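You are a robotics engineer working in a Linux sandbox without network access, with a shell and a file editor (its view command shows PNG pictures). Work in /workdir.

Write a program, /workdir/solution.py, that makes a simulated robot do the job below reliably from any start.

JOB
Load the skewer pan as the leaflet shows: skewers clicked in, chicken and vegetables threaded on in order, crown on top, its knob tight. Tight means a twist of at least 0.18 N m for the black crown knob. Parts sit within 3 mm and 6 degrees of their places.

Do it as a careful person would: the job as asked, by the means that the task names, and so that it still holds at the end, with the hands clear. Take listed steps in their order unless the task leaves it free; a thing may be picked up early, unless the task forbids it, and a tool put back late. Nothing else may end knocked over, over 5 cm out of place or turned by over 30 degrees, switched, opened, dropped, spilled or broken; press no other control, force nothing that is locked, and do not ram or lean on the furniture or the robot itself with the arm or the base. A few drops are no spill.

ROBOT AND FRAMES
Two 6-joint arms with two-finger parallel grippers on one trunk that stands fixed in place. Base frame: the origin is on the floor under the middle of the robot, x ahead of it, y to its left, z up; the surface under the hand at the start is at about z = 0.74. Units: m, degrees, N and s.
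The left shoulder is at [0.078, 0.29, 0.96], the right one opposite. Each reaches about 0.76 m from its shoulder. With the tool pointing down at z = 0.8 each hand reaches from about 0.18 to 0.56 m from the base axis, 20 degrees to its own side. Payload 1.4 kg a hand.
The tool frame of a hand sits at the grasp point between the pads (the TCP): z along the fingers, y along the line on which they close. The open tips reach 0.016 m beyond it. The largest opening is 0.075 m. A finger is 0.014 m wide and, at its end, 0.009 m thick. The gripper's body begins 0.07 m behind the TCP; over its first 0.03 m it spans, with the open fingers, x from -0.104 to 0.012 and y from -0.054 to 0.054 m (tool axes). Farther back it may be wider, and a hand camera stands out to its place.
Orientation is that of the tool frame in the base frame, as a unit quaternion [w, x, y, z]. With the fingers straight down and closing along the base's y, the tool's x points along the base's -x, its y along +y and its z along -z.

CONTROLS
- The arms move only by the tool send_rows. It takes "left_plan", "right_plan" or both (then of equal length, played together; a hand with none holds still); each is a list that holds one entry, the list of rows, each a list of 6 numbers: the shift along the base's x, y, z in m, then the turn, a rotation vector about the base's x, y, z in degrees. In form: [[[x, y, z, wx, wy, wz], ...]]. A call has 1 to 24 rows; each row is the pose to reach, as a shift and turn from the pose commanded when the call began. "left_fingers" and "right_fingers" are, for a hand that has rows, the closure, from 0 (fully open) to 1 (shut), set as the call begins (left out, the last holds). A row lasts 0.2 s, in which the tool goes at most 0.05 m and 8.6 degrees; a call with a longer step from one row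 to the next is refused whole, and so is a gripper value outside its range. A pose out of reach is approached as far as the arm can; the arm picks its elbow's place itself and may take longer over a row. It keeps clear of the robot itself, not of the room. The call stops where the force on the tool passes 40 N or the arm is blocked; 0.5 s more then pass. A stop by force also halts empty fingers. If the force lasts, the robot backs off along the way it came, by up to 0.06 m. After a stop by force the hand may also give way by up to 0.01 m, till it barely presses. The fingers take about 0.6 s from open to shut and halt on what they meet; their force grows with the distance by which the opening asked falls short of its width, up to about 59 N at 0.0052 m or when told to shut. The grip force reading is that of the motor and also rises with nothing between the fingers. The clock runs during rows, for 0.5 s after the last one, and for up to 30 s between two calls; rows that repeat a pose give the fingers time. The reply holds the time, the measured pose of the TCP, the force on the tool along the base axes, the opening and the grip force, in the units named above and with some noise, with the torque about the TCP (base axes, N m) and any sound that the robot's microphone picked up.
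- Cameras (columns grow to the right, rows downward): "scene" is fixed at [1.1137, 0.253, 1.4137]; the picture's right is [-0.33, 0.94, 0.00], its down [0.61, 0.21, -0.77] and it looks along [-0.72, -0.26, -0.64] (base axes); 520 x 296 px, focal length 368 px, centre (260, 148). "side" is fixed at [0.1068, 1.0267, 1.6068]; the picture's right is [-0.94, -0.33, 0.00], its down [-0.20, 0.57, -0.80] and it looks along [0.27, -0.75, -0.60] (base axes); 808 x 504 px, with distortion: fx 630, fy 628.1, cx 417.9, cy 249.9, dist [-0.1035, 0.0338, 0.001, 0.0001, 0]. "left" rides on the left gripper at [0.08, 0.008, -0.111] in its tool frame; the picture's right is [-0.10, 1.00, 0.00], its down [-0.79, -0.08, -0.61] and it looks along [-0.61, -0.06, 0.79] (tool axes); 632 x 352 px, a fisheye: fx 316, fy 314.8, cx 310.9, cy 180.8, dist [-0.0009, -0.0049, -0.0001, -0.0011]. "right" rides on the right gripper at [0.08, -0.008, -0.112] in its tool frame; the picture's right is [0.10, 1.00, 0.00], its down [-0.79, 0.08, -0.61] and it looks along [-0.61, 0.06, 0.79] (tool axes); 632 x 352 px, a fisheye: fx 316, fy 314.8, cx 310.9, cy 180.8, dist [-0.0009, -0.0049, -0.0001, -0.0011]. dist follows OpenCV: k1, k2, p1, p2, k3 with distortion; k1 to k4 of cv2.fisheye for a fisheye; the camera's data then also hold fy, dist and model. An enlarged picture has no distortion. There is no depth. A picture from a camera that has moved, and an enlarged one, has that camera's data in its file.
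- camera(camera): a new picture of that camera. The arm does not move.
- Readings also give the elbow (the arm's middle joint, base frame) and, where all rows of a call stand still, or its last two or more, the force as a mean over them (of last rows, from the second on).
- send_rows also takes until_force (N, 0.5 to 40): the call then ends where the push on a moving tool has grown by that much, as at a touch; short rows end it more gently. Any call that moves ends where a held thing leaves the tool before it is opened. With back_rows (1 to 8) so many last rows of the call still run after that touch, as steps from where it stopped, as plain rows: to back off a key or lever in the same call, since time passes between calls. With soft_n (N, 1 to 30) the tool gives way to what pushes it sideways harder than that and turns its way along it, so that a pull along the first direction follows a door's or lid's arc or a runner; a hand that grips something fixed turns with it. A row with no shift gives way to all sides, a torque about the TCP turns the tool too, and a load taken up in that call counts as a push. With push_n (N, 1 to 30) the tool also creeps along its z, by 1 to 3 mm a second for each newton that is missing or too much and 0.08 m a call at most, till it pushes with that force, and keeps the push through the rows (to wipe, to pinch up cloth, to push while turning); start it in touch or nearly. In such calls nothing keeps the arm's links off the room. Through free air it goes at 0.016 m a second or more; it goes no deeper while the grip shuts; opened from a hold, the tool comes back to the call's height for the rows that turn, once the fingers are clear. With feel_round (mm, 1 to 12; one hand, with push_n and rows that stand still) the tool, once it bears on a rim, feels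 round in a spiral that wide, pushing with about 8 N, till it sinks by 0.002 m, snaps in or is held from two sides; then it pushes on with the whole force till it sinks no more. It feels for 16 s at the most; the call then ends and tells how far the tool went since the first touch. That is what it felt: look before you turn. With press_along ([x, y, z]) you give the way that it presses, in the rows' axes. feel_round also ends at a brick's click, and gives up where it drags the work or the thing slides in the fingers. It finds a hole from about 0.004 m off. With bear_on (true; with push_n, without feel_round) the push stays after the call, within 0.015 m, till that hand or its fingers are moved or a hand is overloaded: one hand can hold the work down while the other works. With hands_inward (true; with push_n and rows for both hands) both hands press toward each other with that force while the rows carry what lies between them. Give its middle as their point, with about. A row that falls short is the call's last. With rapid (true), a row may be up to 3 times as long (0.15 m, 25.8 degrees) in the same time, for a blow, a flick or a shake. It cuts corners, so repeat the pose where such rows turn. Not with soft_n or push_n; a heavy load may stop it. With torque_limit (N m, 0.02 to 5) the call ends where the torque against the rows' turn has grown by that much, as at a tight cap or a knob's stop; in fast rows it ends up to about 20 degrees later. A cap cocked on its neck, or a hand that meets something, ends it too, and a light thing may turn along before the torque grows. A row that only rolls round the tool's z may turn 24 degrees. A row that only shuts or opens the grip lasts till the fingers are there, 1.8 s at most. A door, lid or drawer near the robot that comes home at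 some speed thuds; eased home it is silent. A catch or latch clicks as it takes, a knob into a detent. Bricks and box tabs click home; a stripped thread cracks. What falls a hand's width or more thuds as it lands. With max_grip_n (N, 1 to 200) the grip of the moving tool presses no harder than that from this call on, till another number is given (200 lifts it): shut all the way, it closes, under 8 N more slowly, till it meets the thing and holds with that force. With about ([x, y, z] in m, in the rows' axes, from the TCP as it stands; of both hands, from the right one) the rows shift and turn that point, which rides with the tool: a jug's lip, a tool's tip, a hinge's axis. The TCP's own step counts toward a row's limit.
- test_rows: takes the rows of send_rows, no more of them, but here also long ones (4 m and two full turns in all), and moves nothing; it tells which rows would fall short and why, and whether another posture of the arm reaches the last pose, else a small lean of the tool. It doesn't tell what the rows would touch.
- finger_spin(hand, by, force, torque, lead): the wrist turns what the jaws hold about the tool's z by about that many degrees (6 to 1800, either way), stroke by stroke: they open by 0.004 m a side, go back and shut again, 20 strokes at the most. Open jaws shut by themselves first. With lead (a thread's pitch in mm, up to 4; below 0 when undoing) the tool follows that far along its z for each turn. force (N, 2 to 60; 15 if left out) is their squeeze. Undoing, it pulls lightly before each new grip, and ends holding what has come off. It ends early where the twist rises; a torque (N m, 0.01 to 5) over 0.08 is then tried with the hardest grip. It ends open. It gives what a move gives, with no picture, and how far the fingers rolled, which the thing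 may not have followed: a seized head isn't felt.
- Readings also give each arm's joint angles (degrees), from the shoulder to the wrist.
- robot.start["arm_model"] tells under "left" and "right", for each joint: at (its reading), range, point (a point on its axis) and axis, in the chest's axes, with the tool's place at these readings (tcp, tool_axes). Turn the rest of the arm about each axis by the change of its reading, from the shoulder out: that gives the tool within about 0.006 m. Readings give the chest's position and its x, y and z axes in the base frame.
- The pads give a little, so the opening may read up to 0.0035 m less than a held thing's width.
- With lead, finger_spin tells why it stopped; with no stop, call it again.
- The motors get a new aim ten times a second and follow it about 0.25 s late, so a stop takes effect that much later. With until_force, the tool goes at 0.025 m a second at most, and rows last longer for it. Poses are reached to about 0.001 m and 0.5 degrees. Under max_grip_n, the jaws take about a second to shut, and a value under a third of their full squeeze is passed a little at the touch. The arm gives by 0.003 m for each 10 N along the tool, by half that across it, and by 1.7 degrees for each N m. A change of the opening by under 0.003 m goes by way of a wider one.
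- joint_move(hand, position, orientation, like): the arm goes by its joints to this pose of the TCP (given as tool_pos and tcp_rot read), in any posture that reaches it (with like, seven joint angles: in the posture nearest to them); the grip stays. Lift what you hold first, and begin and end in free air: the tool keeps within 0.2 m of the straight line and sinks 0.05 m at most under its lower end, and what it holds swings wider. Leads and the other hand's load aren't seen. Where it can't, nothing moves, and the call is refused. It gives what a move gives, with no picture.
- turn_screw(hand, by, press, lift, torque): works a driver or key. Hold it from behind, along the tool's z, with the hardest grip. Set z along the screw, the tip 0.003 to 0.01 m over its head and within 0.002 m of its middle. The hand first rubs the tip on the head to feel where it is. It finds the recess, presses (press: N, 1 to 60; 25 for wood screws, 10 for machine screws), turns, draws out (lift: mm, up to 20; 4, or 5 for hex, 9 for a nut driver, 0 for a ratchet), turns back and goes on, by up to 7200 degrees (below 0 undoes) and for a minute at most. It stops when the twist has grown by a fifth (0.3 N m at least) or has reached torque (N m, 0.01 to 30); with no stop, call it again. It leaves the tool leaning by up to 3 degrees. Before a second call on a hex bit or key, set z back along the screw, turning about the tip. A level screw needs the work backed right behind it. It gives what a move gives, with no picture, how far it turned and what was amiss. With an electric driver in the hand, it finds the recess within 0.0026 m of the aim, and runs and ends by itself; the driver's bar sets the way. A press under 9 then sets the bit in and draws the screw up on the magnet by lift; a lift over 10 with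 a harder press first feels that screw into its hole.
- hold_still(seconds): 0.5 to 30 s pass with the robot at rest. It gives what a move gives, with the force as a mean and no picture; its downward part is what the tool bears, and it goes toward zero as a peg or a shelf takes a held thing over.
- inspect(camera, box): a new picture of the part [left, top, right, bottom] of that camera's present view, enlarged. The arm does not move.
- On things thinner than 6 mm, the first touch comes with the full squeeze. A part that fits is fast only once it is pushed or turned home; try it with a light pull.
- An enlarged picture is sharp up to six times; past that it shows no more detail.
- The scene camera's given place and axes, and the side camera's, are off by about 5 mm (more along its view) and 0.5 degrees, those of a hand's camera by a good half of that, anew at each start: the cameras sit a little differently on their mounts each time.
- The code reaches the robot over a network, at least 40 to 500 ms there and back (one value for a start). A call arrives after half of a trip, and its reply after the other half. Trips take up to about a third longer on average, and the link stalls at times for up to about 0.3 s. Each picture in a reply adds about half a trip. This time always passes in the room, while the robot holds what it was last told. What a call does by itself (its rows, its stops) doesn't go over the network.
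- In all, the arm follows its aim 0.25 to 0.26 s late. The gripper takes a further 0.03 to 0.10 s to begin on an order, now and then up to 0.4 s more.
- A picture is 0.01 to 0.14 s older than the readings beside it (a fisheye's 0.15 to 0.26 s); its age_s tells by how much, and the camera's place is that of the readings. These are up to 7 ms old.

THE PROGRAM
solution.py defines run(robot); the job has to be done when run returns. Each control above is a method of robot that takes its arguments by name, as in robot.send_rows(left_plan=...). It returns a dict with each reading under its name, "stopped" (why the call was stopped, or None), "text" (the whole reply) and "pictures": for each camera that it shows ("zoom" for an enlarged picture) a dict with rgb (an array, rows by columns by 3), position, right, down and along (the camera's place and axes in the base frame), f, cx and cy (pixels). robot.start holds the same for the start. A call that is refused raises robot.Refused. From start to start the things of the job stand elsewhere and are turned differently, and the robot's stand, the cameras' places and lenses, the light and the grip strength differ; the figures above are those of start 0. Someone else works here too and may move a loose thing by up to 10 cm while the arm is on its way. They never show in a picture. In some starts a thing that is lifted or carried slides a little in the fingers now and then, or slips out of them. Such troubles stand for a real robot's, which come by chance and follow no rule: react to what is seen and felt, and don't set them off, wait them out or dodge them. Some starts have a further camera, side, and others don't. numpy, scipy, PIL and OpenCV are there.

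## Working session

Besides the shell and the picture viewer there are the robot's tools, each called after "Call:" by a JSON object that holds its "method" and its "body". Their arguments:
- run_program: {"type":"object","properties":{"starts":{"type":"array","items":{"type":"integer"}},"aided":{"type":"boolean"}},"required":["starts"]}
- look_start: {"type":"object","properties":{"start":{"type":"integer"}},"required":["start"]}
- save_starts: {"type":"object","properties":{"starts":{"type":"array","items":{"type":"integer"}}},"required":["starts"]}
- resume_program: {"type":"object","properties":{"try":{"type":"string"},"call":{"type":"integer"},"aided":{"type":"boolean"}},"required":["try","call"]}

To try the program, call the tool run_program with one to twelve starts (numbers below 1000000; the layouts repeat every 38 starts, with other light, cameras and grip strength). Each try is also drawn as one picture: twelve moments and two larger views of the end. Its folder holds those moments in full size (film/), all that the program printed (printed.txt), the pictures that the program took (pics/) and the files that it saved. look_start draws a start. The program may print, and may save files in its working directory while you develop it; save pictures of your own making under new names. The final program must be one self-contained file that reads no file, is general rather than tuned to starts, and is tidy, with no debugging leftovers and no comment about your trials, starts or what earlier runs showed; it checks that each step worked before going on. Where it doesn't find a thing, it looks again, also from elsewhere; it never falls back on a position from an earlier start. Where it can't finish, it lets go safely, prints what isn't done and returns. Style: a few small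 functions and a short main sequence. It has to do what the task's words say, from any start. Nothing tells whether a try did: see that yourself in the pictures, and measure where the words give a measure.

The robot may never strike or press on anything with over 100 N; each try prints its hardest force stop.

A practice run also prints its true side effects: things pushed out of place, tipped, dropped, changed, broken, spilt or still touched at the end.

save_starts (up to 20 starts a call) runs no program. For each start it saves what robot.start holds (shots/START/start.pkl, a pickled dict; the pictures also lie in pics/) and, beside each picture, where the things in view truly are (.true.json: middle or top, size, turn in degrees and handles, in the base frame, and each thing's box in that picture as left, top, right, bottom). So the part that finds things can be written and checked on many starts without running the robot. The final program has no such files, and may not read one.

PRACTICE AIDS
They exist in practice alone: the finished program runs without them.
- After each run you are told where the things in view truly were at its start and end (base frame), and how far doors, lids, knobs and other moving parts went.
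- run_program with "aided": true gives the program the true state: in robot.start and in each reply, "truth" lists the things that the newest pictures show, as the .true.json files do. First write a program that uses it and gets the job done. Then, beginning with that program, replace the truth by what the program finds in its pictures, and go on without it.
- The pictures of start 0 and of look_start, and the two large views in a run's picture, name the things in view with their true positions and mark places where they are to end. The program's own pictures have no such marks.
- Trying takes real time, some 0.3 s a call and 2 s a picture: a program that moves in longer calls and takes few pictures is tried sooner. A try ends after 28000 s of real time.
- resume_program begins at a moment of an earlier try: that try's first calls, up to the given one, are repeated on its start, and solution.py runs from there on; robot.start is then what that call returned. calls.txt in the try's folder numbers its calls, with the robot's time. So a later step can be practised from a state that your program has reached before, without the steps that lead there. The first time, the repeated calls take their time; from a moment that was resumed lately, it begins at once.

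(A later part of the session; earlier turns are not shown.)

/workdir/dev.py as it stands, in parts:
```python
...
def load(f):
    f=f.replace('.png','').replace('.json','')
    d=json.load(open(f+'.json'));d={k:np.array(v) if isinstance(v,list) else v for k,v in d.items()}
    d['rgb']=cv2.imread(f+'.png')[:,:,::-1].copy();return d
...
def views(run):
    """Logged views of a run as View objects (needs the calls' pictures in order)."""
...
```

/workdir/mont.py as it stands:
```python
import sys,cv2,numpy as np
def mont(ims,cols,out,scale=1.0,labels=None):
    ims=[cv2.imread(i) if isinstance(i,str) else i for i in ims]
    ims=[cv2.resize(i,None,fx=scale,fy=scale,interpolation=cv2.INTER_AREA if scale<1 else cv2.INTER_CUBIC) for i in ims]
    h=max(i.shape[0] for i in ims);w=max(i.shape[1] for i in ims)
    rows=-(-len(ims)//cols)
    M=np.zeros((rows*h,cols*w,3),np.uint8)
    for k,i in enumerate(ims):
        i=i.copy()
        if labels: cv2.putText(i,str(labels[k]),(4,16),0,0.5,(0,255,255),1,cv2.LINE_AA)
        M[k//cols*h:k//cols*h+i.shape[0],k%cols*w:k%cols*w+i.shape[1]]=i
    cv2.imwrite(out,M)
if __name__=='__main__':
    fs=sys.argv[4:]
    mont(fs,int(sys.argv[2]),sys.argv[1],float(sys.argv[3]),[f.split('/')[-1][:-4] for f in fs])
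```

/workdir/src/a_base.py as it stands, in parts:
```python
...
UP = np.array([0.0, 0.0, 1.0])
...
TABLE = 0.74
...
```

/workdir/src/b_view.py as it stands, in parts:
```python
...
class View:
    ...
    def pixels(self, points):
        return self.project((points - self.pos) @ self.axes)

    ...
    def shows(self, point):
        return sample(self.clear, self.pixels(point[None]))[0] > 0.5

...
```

View /workdir/pics/m.png

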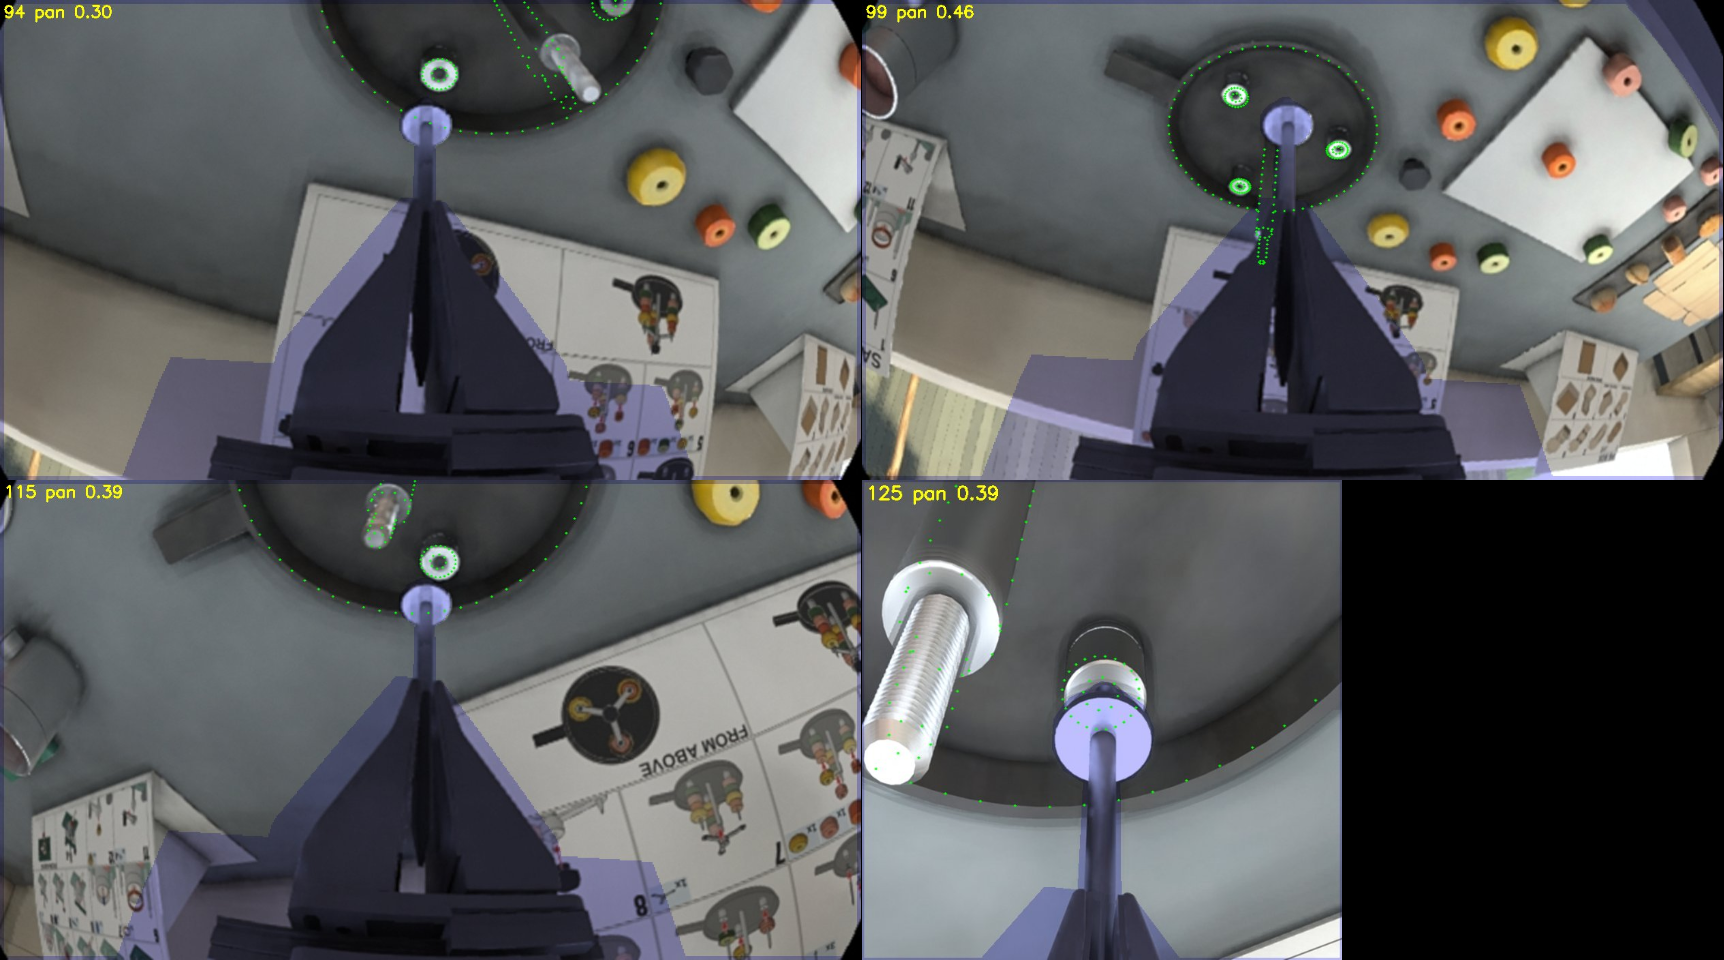

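```bash
cd /workdir && python - <<'E'
import cv2,glob
from mont import mont
ims=[cv2.imread(glob.glob('runs/043_start80/t%03d_*.jpg'%n)[0]) for n in (3,4,5,6,96,97)]
ims=[i[0:500,330:930] for i in ims]
mont(ims,3,'pics/m.png')
E
cat src/b_view.py; grep -n "def pan_shape" -A32 src/*.py | head -80
```

```text
# ---------------------------------------------------------------- pictures

def sample(image, pixels):
    """Interpolated image values; zero outside."""
    flat = pixels.reshape(-1, 2).astype(np.float32)
    padded = np.resize(flat, (-(-len(flat) // 1024), 1024, 2))
    values = cv2.remap(image, padded, None, cv2.INTER_LINEAR)
    return values.reshape(-1, *image.shape[2:])[:len(flat)].reshape(*pixels.shape[:-1], *image.shape[2:])


class View:
    """A hand camera's picture. Its axes are the columns right, down and along."""

    def __init__(self, picture, pos, axes):
        self.rgb, self.pos, self.axes = np.asarray(picture["rgb"]), pos, axes
        self.f = np.array([picture["f"], picture.get("fy", picture["f"])])
        self.centre = np.array([picture["cx"], picture["cy"]]) - 0.5
        self.fisheye = [*picture["dist"][::-1], 1] if picture.get("model") == "fisheye" else None
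        self.clear = np.pad(np.ones(np.array(self.rgb.shape[:2]) - 6, np.float32), 3)
        self.gradients = {}

    def project(self, local):
        if self.fisheye is None:
            return local[..., :2] / np.maximum(local[..., 2:], 1e-3) * self.f + self.centre
        angle = np.arctan2(length(local[..., :2]), local[..., 2])[..., None]
        return unit(local[..., :2]) * angle * np.polyval(self.fisheye, angle ** 2) * self.f + self.centre

    def pixels(self, points):
        return self.project((points - self.pos) @ self.axes)

    def point(self, pixels, height):
        """Where the pixels' rays meet a level plane."""
        flat = (np.asarray(pixels, float) - self.centre) / self.f
        off = length(flat)[..., None] + 1e-9
        depth = 1 + 0 * off if self.fisheye is None else off / np.tan(off / np.polyval(self.fisheye, off ** 2))
        rays = unit(np.concatenate([flat, depth], -1)) @ self.axes.T
        return self.pos + rays * (height - self.pos[2]) / np.minimum(rays[..., 2:], -1e-3)

    def shows(self, point):
        return sample(self.clear, self.pixels(point[None]))[0] > 0.5

    def hide(self, corners):
        """Leave out the part of the picture that a convex body covers."""
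        share = np.linspace(0, 1, 6)[:, None, None, None]
        pixels = self.pixels(corners * share + corners[:, None] * (1 - share)).reshape(-1, 2)
        cv2.fillConvexPoly(self.clear, cv2.convexHull(np.clip(pixels, -9999, 9999).astype(np.int32)), 0)

    def outline(self, edges):
        """Pixels and normals of edge samples, each a point and a tangent."""
        pixels = self.pixels(edges[..., 0, :])
        way = self.pixels(edges[..., 0, :] + 1e-4 * edges[..., 1, :]) - pixels
        return pixels, unit(way[..., ::-1] * [1, -1])

    def contrast(self, pixels, normals, blur):
        """Between 0 and 1: how clearly the colour changes across each normal and not along the edge."""
        if blur not in self.gradients:
            soft = cv2.GaussianBlur(np.sqrt(self.rgb.astype(np.float32) * 128), (0, 0), blur)
            self.gradients[blur] = [cv2.Sobel(soft, -1, dx, 1 - dx) * np.float32(0.2 * np.hypot(blur, 1))
                                    for dx in (1, 0)]
        gx, gy = (sample(image, pixels) for image in self.gradients[blur])
        nx, ny = normals[..., :1].astype(np.float32), normals[..., 1:].astype(np.float32)
        across = np.maximum(length(gx * nx + gy * ny) - length(gy * nx - gx * ny), 0)
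        return across / (across + 10) * sample(self.clear, pixels)

    def nearest_edges(self, pixels, normals, reach):
        """For each sample the distance along its normal to the best edge within reach, and a weight."""
        offsets = np.linspace(-reach, reach, 25)
        found = self.contrast(pixels[:, None] + offsets[:, None] * normals[:, None], normals[:, None],
                              max(0.8, round(reach / 5)))
        middle = found[:, 1:-1]
        peaks = np.where((middle >= found[:, :-2]) & (middle > found[:, 2:]), middle, 0)
        rows, best = np.arange(len(pixels)), np.argmax(peaks * np.exp(-(offsets[1:-1] / reach) ** 2), 1)
        a, b, c = (found[rows, best + k] for k in range(3))
        offset = offsets[best + 1] + reach / 24 * np.clip((a - c) / np.minimum(a - 2 * b + c, -1e-6), -1, 1)
        return offset, np.clip(peaks[rows, best] / 0.3 - 0.3, 0, 1) * (sample(self.clear, pixels) > 0.5)


def fit(view, shape, place, mean, cov, detail=0.00025):
    """Kalman update of parameters by the edges of a shape.

    place(x) gives the shape's position and axes in the view's frame, shape(eye) its edge samples as seen from
    there, which are good to about detail. Returns the parameters, their covariance and the share of the visible outline that lies on edges.
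    """
    def outline(x):
        pos, rot = place(x)
        edges = shape((view.pos - pos) @ rot)
        pixels, normals = view.outline(edges @ rot.T + [pos, 0 * pos])
        return pixels, normals, slopes_of(lambda y: view.pixels(edges[:, 0] @ place(y)[1].T + place(y)[0]), x)[1]

    x, prior = mean, np.linalg.inv(cov)
    pixels, normals, slopes = outline(x)
    grain = max(0.6, detail * view.f[0] / length(place(x)[0] - view.pos))
    seen = sample(view.clear, pixels) > 0.5
    if seen.sum() < 12:
        return mean, cov, 0.0
    shift = slopes[seen].mean(0)
    spread = shift @ cov @ shift.T + np.eye(2)
    far = min(3 * np.sqrt(spread.max()), 60 * grain)
    grid = np.mgrid[-far:far:2.5 * grain, -far:far:2.5 * grain].reshape(2, -1).T
    odds = np.sum(grid @ np.linalg.inv(spread) * grid, 1)
    score = view.contrast(pixels + grid[odds < 12, None], normals, round(2.5 * grain)).mean(1)
    x = x + cov @ shift.T @ np.linalg.solve(spread, grid[odds < 12][np.argmax(score * (1 - 0.015 * odds[odds < 12]))])
    for reach in np.array([12, 9, 6, 4, 3, 3]) * grain:
        pixels, normals, slopes = outline(x)
        offset, weight = view.nearest_edges(pixels, normals, reach)
        slopes, step = np.einsum("nk,nkp->np", normals, slopes), 0 * x
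        for _ in range(5):
            trust = weight / (1 + (4 * (offset - slopes @ step) / reach) ** 2) / (2 * grain) ** 2
            known = prior + slopes.T * trust @ slopes
            step = np.linalg.solve(known, slopes.T @ (trust * offset) + prior @ (mean - x))
        x = x + step
    hits = np.sum(weight * (np.abs(offset - slopes @ step) < 1.3 * grain))
    return x, np.linalg.inv(known), hits / max(sample(view.clear, pixels).sum(), 25)


def ring(centre, radius, count, first=0.0, last=360.0):
    """Edge samples of a level arc."""
    out = towards(first + (last - first) * (np.arange(count) + 0.5) / count)
    return np.stack([centre + radius * out, np.cross(UP, out)], 1)


def line(first, last, count):
    first, last = np.array(first, float), np.array(last, float)
    share = (np.arange(count)[:, None] + 0.5) / count
    return np.stack([first + share * (last - first), 0 * share + unit(last - first)], 1)


def flanks(eye, axis, profile, count):
    """Edge samples of both sides of an upright rod or cone; profile is two pairs of radius and height."""
    side = unit(np.cross(UP, axis - eye))
    return np.vstack([line(*[axis + way * r * side + z * UP for r, z in profile], count) for way in (-1, 1)])
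src/d_shapes.py:58:def pan_shape(eye, stacks, crowned):
src/d_shapes.py-59-    """The pan with its handle along x; stacks tells for each socket how many pieces it holds, -1 if no skewer."""
src/d_shapes.py-60-    parts, columns = [rim_shape(eye), flanks(eye, ORIGIN, [(0.006, 0.03), (0.006, SHOULDER)], 12)], [(UP * SHOULDER, 0.005, SHOULDER)]
src/d_shapes.py-61-    if crowned:
src/d_shapes.py-62-        parts.append(shifted(crown_shape(eye - UP * SHOULDER), UP * SHOULDER))
src/d_shapes.py-63-        columns += [(UP * (SHOULDER + HUB), 0.012, HUB), (UP * (SHOULDER + HUB + KNOB), 0.008, KNOB)]
src/d_shapes.py-64-    else:
src/d_shapes.py-65-        parts += [ring(UP * SHOULDER, 0.006, 10), ring(UP * STUD_TOP, 0.002, 6),
src/d_shapes.py-66-                  flanks(eye, ORIGIN, [(0.003, SHOULDER + 0.005), (0.003, STUD_TOP - 0.003)], 5)]
src/d_shapes.py-67-    for socket, count in zip(SOCKETS + UP * SOCKET_TOP, stacks):
src/d_shapes.py-68-        if count < 0:
src/d_shapes.py-69-            parts += [ring(socket, 0.01, 24), ring(socket, 0.0045, 8)]
src/d_shapes.py-70-        elif count == 0:
src/d_shapes.py-71-            parts.append(shifted(skewer_shape(eye - socket), socket))
src/d_shapes.py-72-        else:
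src/d_shapes.py-73-            parts.append(shifted(shaft_shape(eye - socket, COLLAR + PIECE * count), socket))
src/d_shapes.py-74-            columns.append((socket + UP * (COLLAR + PIECE * count), 0.025, PIECE * count))
src/d_shapes.py-75-    return in_sight(np.vstack(parts), eye, columns)
src/d_shapes.py-76-
src/d_shapes.py-77-
src/d_shapes.py-78-def rectangle(corner, count):
src/d_shapes.py-79-    corners = np.array([[1, 1, 1], [-1, 1, 1], [-1, -1, 1], [1, -1, 1]]) * corner
src/d_shapes.py-80-    return np.vstack([line(corners[k - 1], corners[k], int(count * corner[1 - k % 2])) for k in range(4)])
src/d_shapes.py-81-
src/d_shapes.py-82-
src/d_shapes.py-83-def block_shape(eye):
src/d_shapes.py-84-    return rectangle([0.025, 0.065, BLOCK_TOP], 320)
src/d_shapes.py-85-
src/d_shapes.py-86-
src/d_shapes.py-87-def board_shape(eye):
src/d_shapes.py-88-    return rectangle(BOARD, 140)
src/d_shapes.py-89-
src/d_shapes.py-90-
--
src/g_plan.py:39:    def pan_shape(self, eye):
src/g_plan.py-40-        return pan_shape(eye, self.stacks, "crown" in self.mounted)
src/g_plan.py-41-
src/g_plan.py-42-    def socket(self, index):
src/g_plan.py-43-        pos, rot = self.pan()
src/g_plan.py-44-        return pos + rot @ SOCKETS[index] + UP * SOCKET_TOP
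src/g_plan.py-45-
src/g_plan.py-46-    def next_seat(self, index):
src/g_plan.py-47-        return self.socket(index) + UP * (COLLAR + PIECE * self.stacks[index])
src/g_plan.py-48-
src/g_plan.py-49-    def loose(self, *kinds):
src/g_plan.py-50-        return [part for part in self.parts if part.kind in kinds]
src/g_plan.py-51-
src/g_plan.py-52-    def without(self, *parts):
src/g_plan.py-53-        """The job as it would be with these parts out of the way."""
src/g_plan.py-54-        other = copy(self)
src/g_plan.py-55-        other.parts = [part for part in self.parts if part not in parts]
src/g_plan.py-56-        return other
src/g_plan.py-57-
src/g_plan.py-58-    def on_table(self, points):
src/g_plan.py-59-        """Which of the points lie between places where parts have been seen."""
src/g_plan.py-60-        return Delaunay(self.places).find_simplex(points[..., :2]) >= 0
src/g_plan.py-61-
src/g_plan.py-62-    def off_board(self, points):
src/g_plan.py-63-        """How far the points are outside the board's edge."""
src/g_plan.py-64-        for board in self.loose("board"):
src/g_plan.py-65-            beyond = np.abs((points - board.pos) @ board.rot)[..., :2] - BOARD[:2]
src/g_plan.py-66-            return length(np.maximum(beyond, 0)) + np.minimum(beyond.max(-1), 0)
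src/g_plan.py-67-        return np.ones(points.shape[:-1])
src/g_plan.py-68-
src/g_plan.py-69-    def columns(self, without=None):
src/g_plan.py-70-        """Rows of x, y, top and radius: upright cylinders that enclose everything but the one part or stack."""
src/g_plan.py-71-        pos, rot = self.pan()
```

View /workdir/pics/m.png

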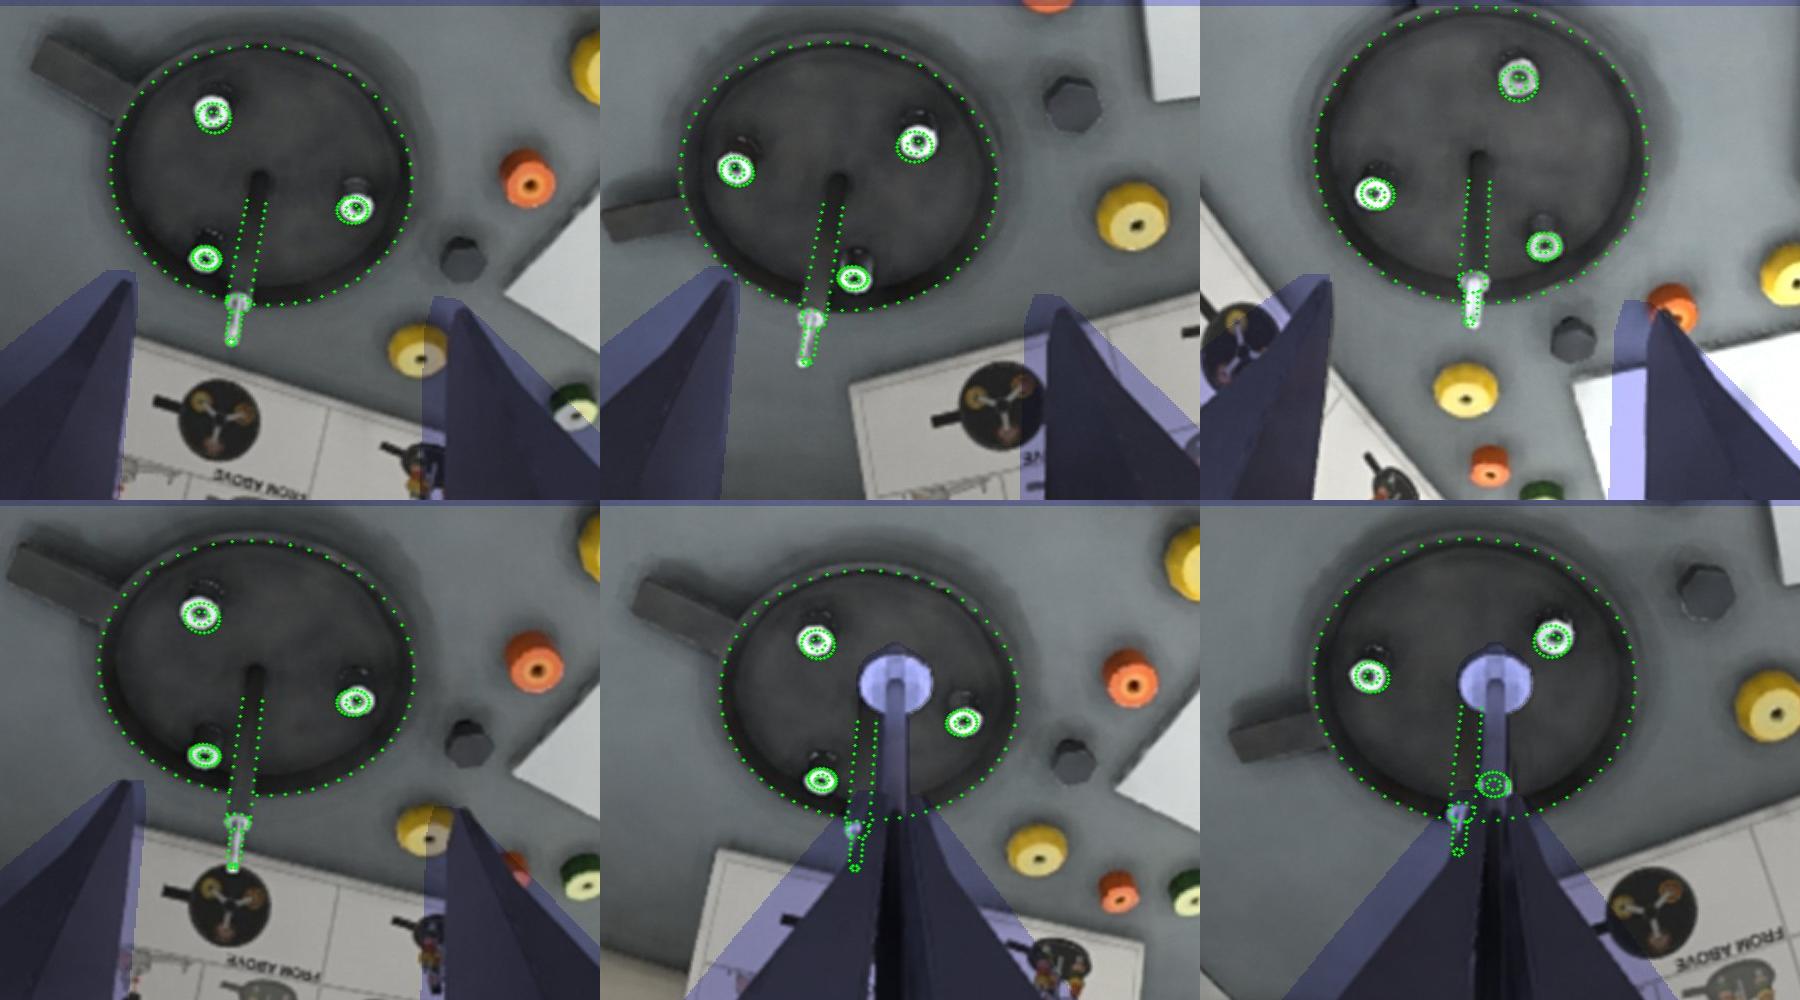

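```bash
cd /workdir && sed -n 1,57p src/d_shapes.py; cat src/a_base.py | sed -n 1,200p | grep -vE '^\s*$' | head -60; ls runs/043_start80/pics | head -8; ls runs/043_start80/pics | wc -l
```

```text
# ---------------------------------------------------------------- shapes of the parts

ORIGIN = np.zeros(3)
RIM, SOCKET_TOP, SHOULDER, STUD_TOP = 0.020, 0.0295, 0.135, 0.163
SOCKETS = 0.062 * towards(np.array([-30.0, 90.0, 210.0]))
PAN_DISCS = [(0, 0.1), (0.11, 0.019), (0.13, 0.019), (0.15, 0.019)]
SPIGOT, COLLAR, SKEWER, CONE = 0.019, 0.003, 0.128, 0.012
BLOCK_TOP, PIECE, HUB, KNOB = 0.029, 0.022, 0.018, 0.024
THREAD = 0.006
BOARD = np.array([0.115, 0.15, 0.01])
BLOCK_HOLES = np.array([[0, -0.045, 0], [0, 0, 0], [0, 0.045, 0]])
# Radius of the cut face, largest radius, and height of the rounding between them.
FOOD = {"squash": (0.0183, 0.0243, 0.007), "courgette": (0.0205, 0.022, 0.0013),
        "chicken": (0.0177, 0.0201, 0.005), "carrot": (0.0155, 0.017, 0.0013)}
# The leaflet's layers from the bottom up, for the sockets in their order.
LAYERS = [("courgette", "squash", "chicken"), ("chicken", "carrot", "courgette"),
          ("carrot", "courgette", "squash"), ("squash", "chicken", "carrot")]


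def shifted(edges, by):
    return edges + [by, ORIGIN]


def in_sight(edges, eye, columns):
    """The edge samples that none of the upright cylinders (centre of the top, radius, height) covers."""
    for top, radius, height in columns:
        rays = eye - edges[:, 0]
        share = np.sum((top - edges[:, 0]) * rays * FLAT, 1) / length(rays * FLAT) ** 2
        low, high = ((top[2] - depth - edges[:, 0, 2]) / np.maximum(rays[:, 2], 1e-6) for depth in (height, 0))
        nearest = edges[:, 0] + np.clip(share, np.maximum(low, 0), high)[:, None] * rays
        edges = edges[(high < 1e-6) | (length((nearest - top) * FLAT) > radius)]
    return edges


def shaft_shape(eye, low=COLLAR):
    return np.vstack([flanks(eye, ORIGIN, [(0.003, low + 0.008), (0.003, SKEWER - CONE)], int((0.125 - low) / 0.007)),
                      flanks(eye, ORIGIN, [(0.003, SKEWER - CONE), (0.0005, SKEWER)], 4)])


def skewer_shape(eye):
    """A skewer, from the underside of its collar."""
    collar = in_sight(ring(UP * COLLAR, 0.011, 30), eye, [(UP * SKEWER, 0.0035, SKEWER)])
    return np.vstack([collar, shaft_shape(eye)])


def rim_shape(eye):
    return ring(UP * RIM, 0.1, 60)


def handle_shape(eye):
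    """The pan's handle, which lies along x."""
    corners = np.array([[0.104, 0.013, 0.022], [0.164, 0.013, 0.022], [0.164, -0.013, 0.022], [0.104, -0.013, 0.022]])
    return np.vstack([line(*corners[k:k + 2], 12 - 6 * (k % 2)) for k in range(3)])


"""Loads the skewer pan: skewers, four layers of food, crown and knob."""
import re
from collections import Counter
from copy import copy
from functools import lru_cache
from itertools import islice, product, takewhile
import cv2
import numpy as np
from scipy.spatial import Delaunay
from scipy.spatial.transform import Rotation
UP = np.array([0.0, 0.0, 1.0])
FLAT = np.array([1.0, 1.0, 0.0])
TABLE = 0.74
# Front face, underside and top of the beam that carries the arms.
BEAM = (0.14, 0.8, 0.86)
class Trouble(Exception):
    """A step did not work."""
# ---------------------------------------------------------------- geometry
def turn(vector):
    """Rotation matrix of a rotation vector in radians."""
    return cv2.Rodrigues(np.asarray(vector, float))[0]
def turn_of(matrix):
    """Rotation vector in radians of a rotation matrix."""
    return Rotation.from_matrix(matrix).as_rotvec()
def spin(degrees):
    """Rotation about the vertical."""
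    return turn(UP * np.radians(degrees))
def length(vector):
    return np.linalg.norm(vector, axis=-1)
def unit(vector):
    return vector / (length(vector)[..., None] + 1e-12)
def bearing(vector):
    return np.degrees(np.arctan2(vector[1], vector[0]))
def towards(degrees):
    """Level unit vectors at these bearings."""
    angle = np.radians(degrees)
    return np.stack([np.cos(angle), np.sin(angle), 0 * angle], -1)
def at_height(point, height):
    return point * FLAT + height * UP
def attitude(heading, lean):
    """Tool axes with the fingers down, leaning towards the heading; the camera is behind them."""
    return spin(heading) @ turn([0, np.radians(180 - lean), 0])
def swung(axis, pos, rot, degrees):
    """A pose turned about the vertical through a point."""
    return axis + spin(degrees) @ (pos - axis), spin(degrees) @ rot
def lean_of(rot):
    return np.degrees(np.arcsin(-rot[2, 0]))
def way_out(rot):
    """The step of unit height by which a hand leaves its work: up, or backwards if it leans in or far out."""
    return UP if -1 < lean_of(rot) < 47 else rot[:, 2] / rot[2, 2]
def slopes_of(function, x, step=1e-5):
    """A function's value and its numerical Jacobian, the parameters along the last axis."""
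    value = function(x)
    return value, np.stack([(function(x + step * way) - value) / step for way in np.eye(len(x))], -1)
000_left.json
000_left.png
000_right.json
000_right.png
000_scene.json
000_scene.png
000_side.json
000_side.png
276
```

```bash
cd /workdir && cat src/i_survey.py; cat dev.py
```

```text
# ---------------------------------------------------------------- surveying

# Places of the left hand (x, y), its heading and its lean; the right hand's are mirrored.
OVERLOOKS = [(0.48, 0.28, -110, -25), (0.42, 0.08, -110, -20), (0.32, 0.2, -100, -25), (0.36, 0.42, -90, -25),
             (0.48, 0.12, 90, -25)]


def overlooks(job, arm):
    """Take the camera over its half of the table, from other places in each survey, and yield the views."""
    side = np.sign(arm.base[1])
    for x, y, heading, lean in OVERLOOKS:
        pos = np.array([x, side * y, 1.05]) + 0.05 * min(job.surveys, 1) * towards(110.0 * job.surveys)
        arm.swing(raised(arm, *arm.pose(), 1.0), raised(arm, pos, attitude(side * heading, lean), 1.05))
        yield overview(arm)


def overview(arm):
    view = arm.look()
    if arm.held:
        hide_held(arm, view)
    return view


def calibrate(job, arm):
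    """Learn from several views of the pan where the hand and its camera truly are; returns the views that show it."""
    arm.cov[:15, :15] += 0.2 * arm.first_cov[:15, :15]
    middle, views = np.r_[arm.state[15:17], TABLE], []
    for swerve, lean, height in (0, 10, 1.02), (-45, 0, 1.0), (-15, 30, 1.02), (45, 0, 1.0), (15, 20, 1.08), (0, 15, 1.0):
        poses = (viewpoint(arm, middle + UP * 0.03, attitude(bearing(middle - arm.base) + swerve, lean + more), height)
                 for more in range(0, 50, 5))
        postures = (arm.solve(pos, rot, arm.middle) for pos, rot in poses if length((pos - arm.base) * FLAT) > 0.2)
        q = next((q for q in postures if q is not None), None)
        if q is not None:
            arm.swing(raised(arm, *arm.pose(), 0.99), q)
            view = overview(arm)
            if arm is job.right and not views and (found := spot_pan(job, view, middle)):
                arm.expect_pan(*found, 0.04)
            if (arm is job.left or views or found) and sight_pan(job, arm, view):
                views.append(view)
    arm.calibrated |= len(views) > 2
    return views


def find_pan(job):
    """Search for the pan, calibrate the right arm by it and tell by the handle which socket is which."""
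    park(job.left)
    arm = job.right
    views = calibrate(job, arm) if arm.calibrated else []
    if len(views) < 3 and (found := next(filter(None, (spot_pan(job, view) for view in overlooks(job, arm))), None)):
        arm.expect_pan(*found, 0.04)
        views = calibrate(job, arm)
    if len(views) < 3:
        raise Trouble("the pan is not found")
    pos, rot = job.pan()
    votes = [sum(locate(view, handle_shape, pos, rot @ spin(third), [0.002] * 3 + [0.1, 0.1, 1])[2] for view in views)
             for third in (0, 120, 240)]
    trace_arm(job.right, "votes %s" % np.round(votes, 1))
    arm.state[17] += 120 * np.argmax(np.add(votes, [max(job.stacks) >= 0, 0, 0]))


def scan(job, arm):
    """Look over one half of the table for loose parts."""
    park(job.left if arm is job.right else job.right)
    if not arm.calibrated:
        arm.expect_pan(*job.pan(), 0.002)
        travel(arm, arm.base + [0.25, -0.15, 1.04], attitude(-35, 10))
        calibrate(job, arm)
    for view in overlooks(job, arm):
        for index, count in enumerate(job.stacks):
            if count > 0:
                view.hide(np.vstack([ring(job.socket(index) + UP * z, 0.028, 12)[:, 0] for z in (0, 0.005 + PIECE * count)]))
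        spot_hardware(job, arm, view, "block")
        if min(job.stacks) < len(LAYERS):
            spot_food(job, arm, view)
        for kind in "board", "crown", "knob":
            if kind not in job.mounted:
                spot_hardware(job, arm, view, kind)
        spot_skewers(job, arm, view)


def piece_seated(job, index):
    """Whether the next piece of a skewer is seen in its place."""
    piece, seat = Part(LAYERS[job.stacks[index]][index], job.next_seat(index)), job.next_seat(index)
    view = job.right.look(seat + UP * 0.015, 0.045)
    seen = measure(view, piece, 0.002, 2) and piece.support > 0.45 and length(piece.pos - seat) < 0.005
    trace_arm(job.right, "seated %s %.2f %s" % (seen, piece.support, (piece.pos - seat) * 1000))
    return seen


def visit(job, point):
    """Take the right hand's camera to several views of a point in the pan, pausing at each."""
    arm = job.right
    for swerve in 0, -40, 40:
        poses = (viewpoint(arm, point, attitude(bearing(point - arm.base) + swerve, lean), 0.95) for lean in range(0, 50, 5))
        for pose in islice((pose for pose in poses if arm.solve(*pose, arm.middle) is not None), 1):
            travel(arm, *pose)
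            if sight_pan(job, arm, arm.look(), 0.001):
                yield


def review(job, index):
    """See what has come of the unfinished work at a socket."""
    if job.stacks[index] > 0 or job.stacks[index] == 0 and job.clicked(index):
        job.stacks[index] += job.stacks[index] < len(LAYERS) and any(
            piece_seated(job, index) for _ in visit(job, job.next_seat(index)))
    elif any(skewer_at(job.right, job.socket(index)) for _ in visit(job, job.socket(index))):
        job.stacks[index] = 0
    else:
        job.stacks[index], job.sounds[index][:] = -1, []


def survey(job):
    """Find the pan, free the hands and find all the loose parts anew."""
    find_pan(job)
    if job.right.held and job.right.held.kind == "skewer":
        return
    if job.current is not None and not job.right.held:
        review(job, job.current)
    job.current = None
    for arm in job.right, job.left:
        if arm.held:
            put_aside(job, arm)
    job.parts = job.loose("board")
    for count, arm in enumerate([job.right, job.left] * 2):
        if job.missing() or count == 1 and min(job.stacks) < len(LAYERS):
            job.surveys += count == 2
            scan(job, arm)
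    job.places += [job.pan()[0][:2]] + [part.pos[:2] for part in job.parts]
    trace_parts(job)
import pickle,json,glob,sys,os,types
for f in sorted(glob.glob('/workdir/src/[a-z]_*.py'))+['/workdir/src/dbg.py']: exec(compile(open(f).read(),f,'exec'))
from mont import mont
OUT='/workdir/pics/'
np.set_printoptions(suppress=True,linewidth=200,precision=2,floatmode='fixed')
def truth(i):
    T={}
    for f in glob.glob(f'/workdir/shots/{i}/pics/*.true.json'):
        for t in json.load(open(f))['things']: T[(t['name'],tuple(t['centre']))]=t
    return list(T.values())
def start(i): return pickle.load(open(f'/workdir/shots/{i}/start.pkl','rb'))
def load(f):
    f=f.replace('.png','').replace('.json','')
    d=json.load(open(f+'.json'));d={k:np.array(v) if isinstance(v,list) else v for k,v in d.items()}
    d['rgb']=cv2.imread(f+'.png')[:,:,::-1].copy();return d
_M=pickle.load(open('/workdir/runs/012_start30/cal.pkl','rb'))[4:6]
def mkarm(side,i=0):
    st=start(i);st['arm_model'],st['chest position']=_M
    return Arm(types.SimpleNamespace(start=st),side)
def views(run):
    """Logged views of a run as View objects (needs the calls' pictures in order)."""
    log=pickle.load(open(f'/workdir/runs/{run}/views.pkl','rb'))
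    files=[f for f in sorted(glob.glob(f'/workdir/runs/{run}/pics/*.png'),key=lambda f:int(os.path.basename(f).split('_')[0])) if not os.path.basename(f).startswith('000') and 'scene' not in f and 'side' not in f]
    files=files[-len(log):] if len(files)>len(log) else files
    out=[]
    for l,f in zip(log,files):
        v=View(load(f),l['pos'],l['axes']);v.log=l;v.file=f;pos,rot=l['tool']
        body = np.array([[x, y, z] for x in (-0.06, 0.014) for y in (-0.055, 0.055) for z in (-0.064, -0.1)])
        for corners in finger(1, l['gap']), finger(-1, l['gap']), body: v.hide(corners @ rot.T + pos)
        out.append(v)
    return out
def ortho(v,c,half,n=400):
    g=np.mgrid[half:-half:n*1j,half:-half:n*1j].transpose(1,2,0)
    return sample(v.rgb,v.pixels(c+np.concatenate([g,0*g[...,:1]],-1)))
def mkjob(i):
    st=start(i);st['arm_model'],st['chest position']=_M;T=truth(i)
    sk=sorted([t for t in T if 'steel' in t['name']],key=lambda t:-t['centre'][1])
    st['truth']=[t for t in T if 'steel' not in t['name']]+sk
    robot=types.SimpleNamespace(start=st);job=Job(robot);job.parts=true_parts(robot)
    c,yaw=pan_truth({'truth':[t for t in T if t['name']=='skewer pan']})
    for A in job.left,job.right: A.state[15:]=[*c[:2],yaw]
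    return job
print=_print
def runjob(run,n=1):
    d=pickle.load(open(f'/workdir/runs/{run}/survey{n}.pkl','rb'));i=int(run.split('start')[1])%38
    st=start(i);st['arm_model'],st['chest position']=_M;job=Job(types.SimpleNamespace(start=st))
    job.parts=[Part(*p[:3]) for p in d['parts']];job.left.state,job.right.state=d['states']
    job.places=[job.pan()[0][:2]]+[p.pos[:2] for p in job.parts];return job
def drawjob(job,extra=[]):
    im=np.full((400,640,3),90,np.uint8);px=lambda p:(int(320-p[1]*500),int(440-p[0]*500))
    for b in job.loose('board'): [cv2.circle(im,px(p),1,(255,255,255),-1) for p in board_shape(0)[:,0]@b.rot.T+b.pos]
    for c in job.columns(): cv2.circle(im,px(c),int(c[3]*500),(0,255,255),1)
    for c in extra: cv2.circle(im,px(c),int(c[3]*500) if len(c)>3 else 4,(255,0,255),1)
    return im
_trace=trace
def trace(*a): pass
def trace_tint(*a): pass
def trace_peaks(*a): pass
```

```bash
cd /workdir && cat > rim1.py <<'E'
from dev import *
# crops of the pan for several starts, enlarged, with ortho unwrapping of the rim
ims=[]
for run in ['043_start80','043_start106','043_start84','043_start79','043_start86','043_start89']:
    V=views(run)
    log=open(f'runs/{run}/log.txt').read()
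    d=pickle.load(open(f'runs/{run}/survey1.pkl','rb'));st=d['states'][1];c=np.r_[st[15:17],TABLE]
    vs=[v for v in V if v.log['side']=='right' and not v.log['zoom'] and v.shows(c)][2:3]
    for v in vs:
        u=v.pixels(c[None]+UP*.02)[0].astype(int)
        im=np.pad(v.rgb,((120,120),(120,120),(0,0)))[u[1]+120-90:u[1]+120+90,u[0]+120-100:u[0]+120+100,::-1]
        im=np.clip(255*(im/255.)**.6,0,255).astype(np.uint8)
        ims.append(cv2.resize(im,None,fx=3,fy=3,interpolation=cv2.INTER_CUBIC))
mont(ims,3,'pics/m.png')
E
python rim1.py
```

```text
(no output)
```

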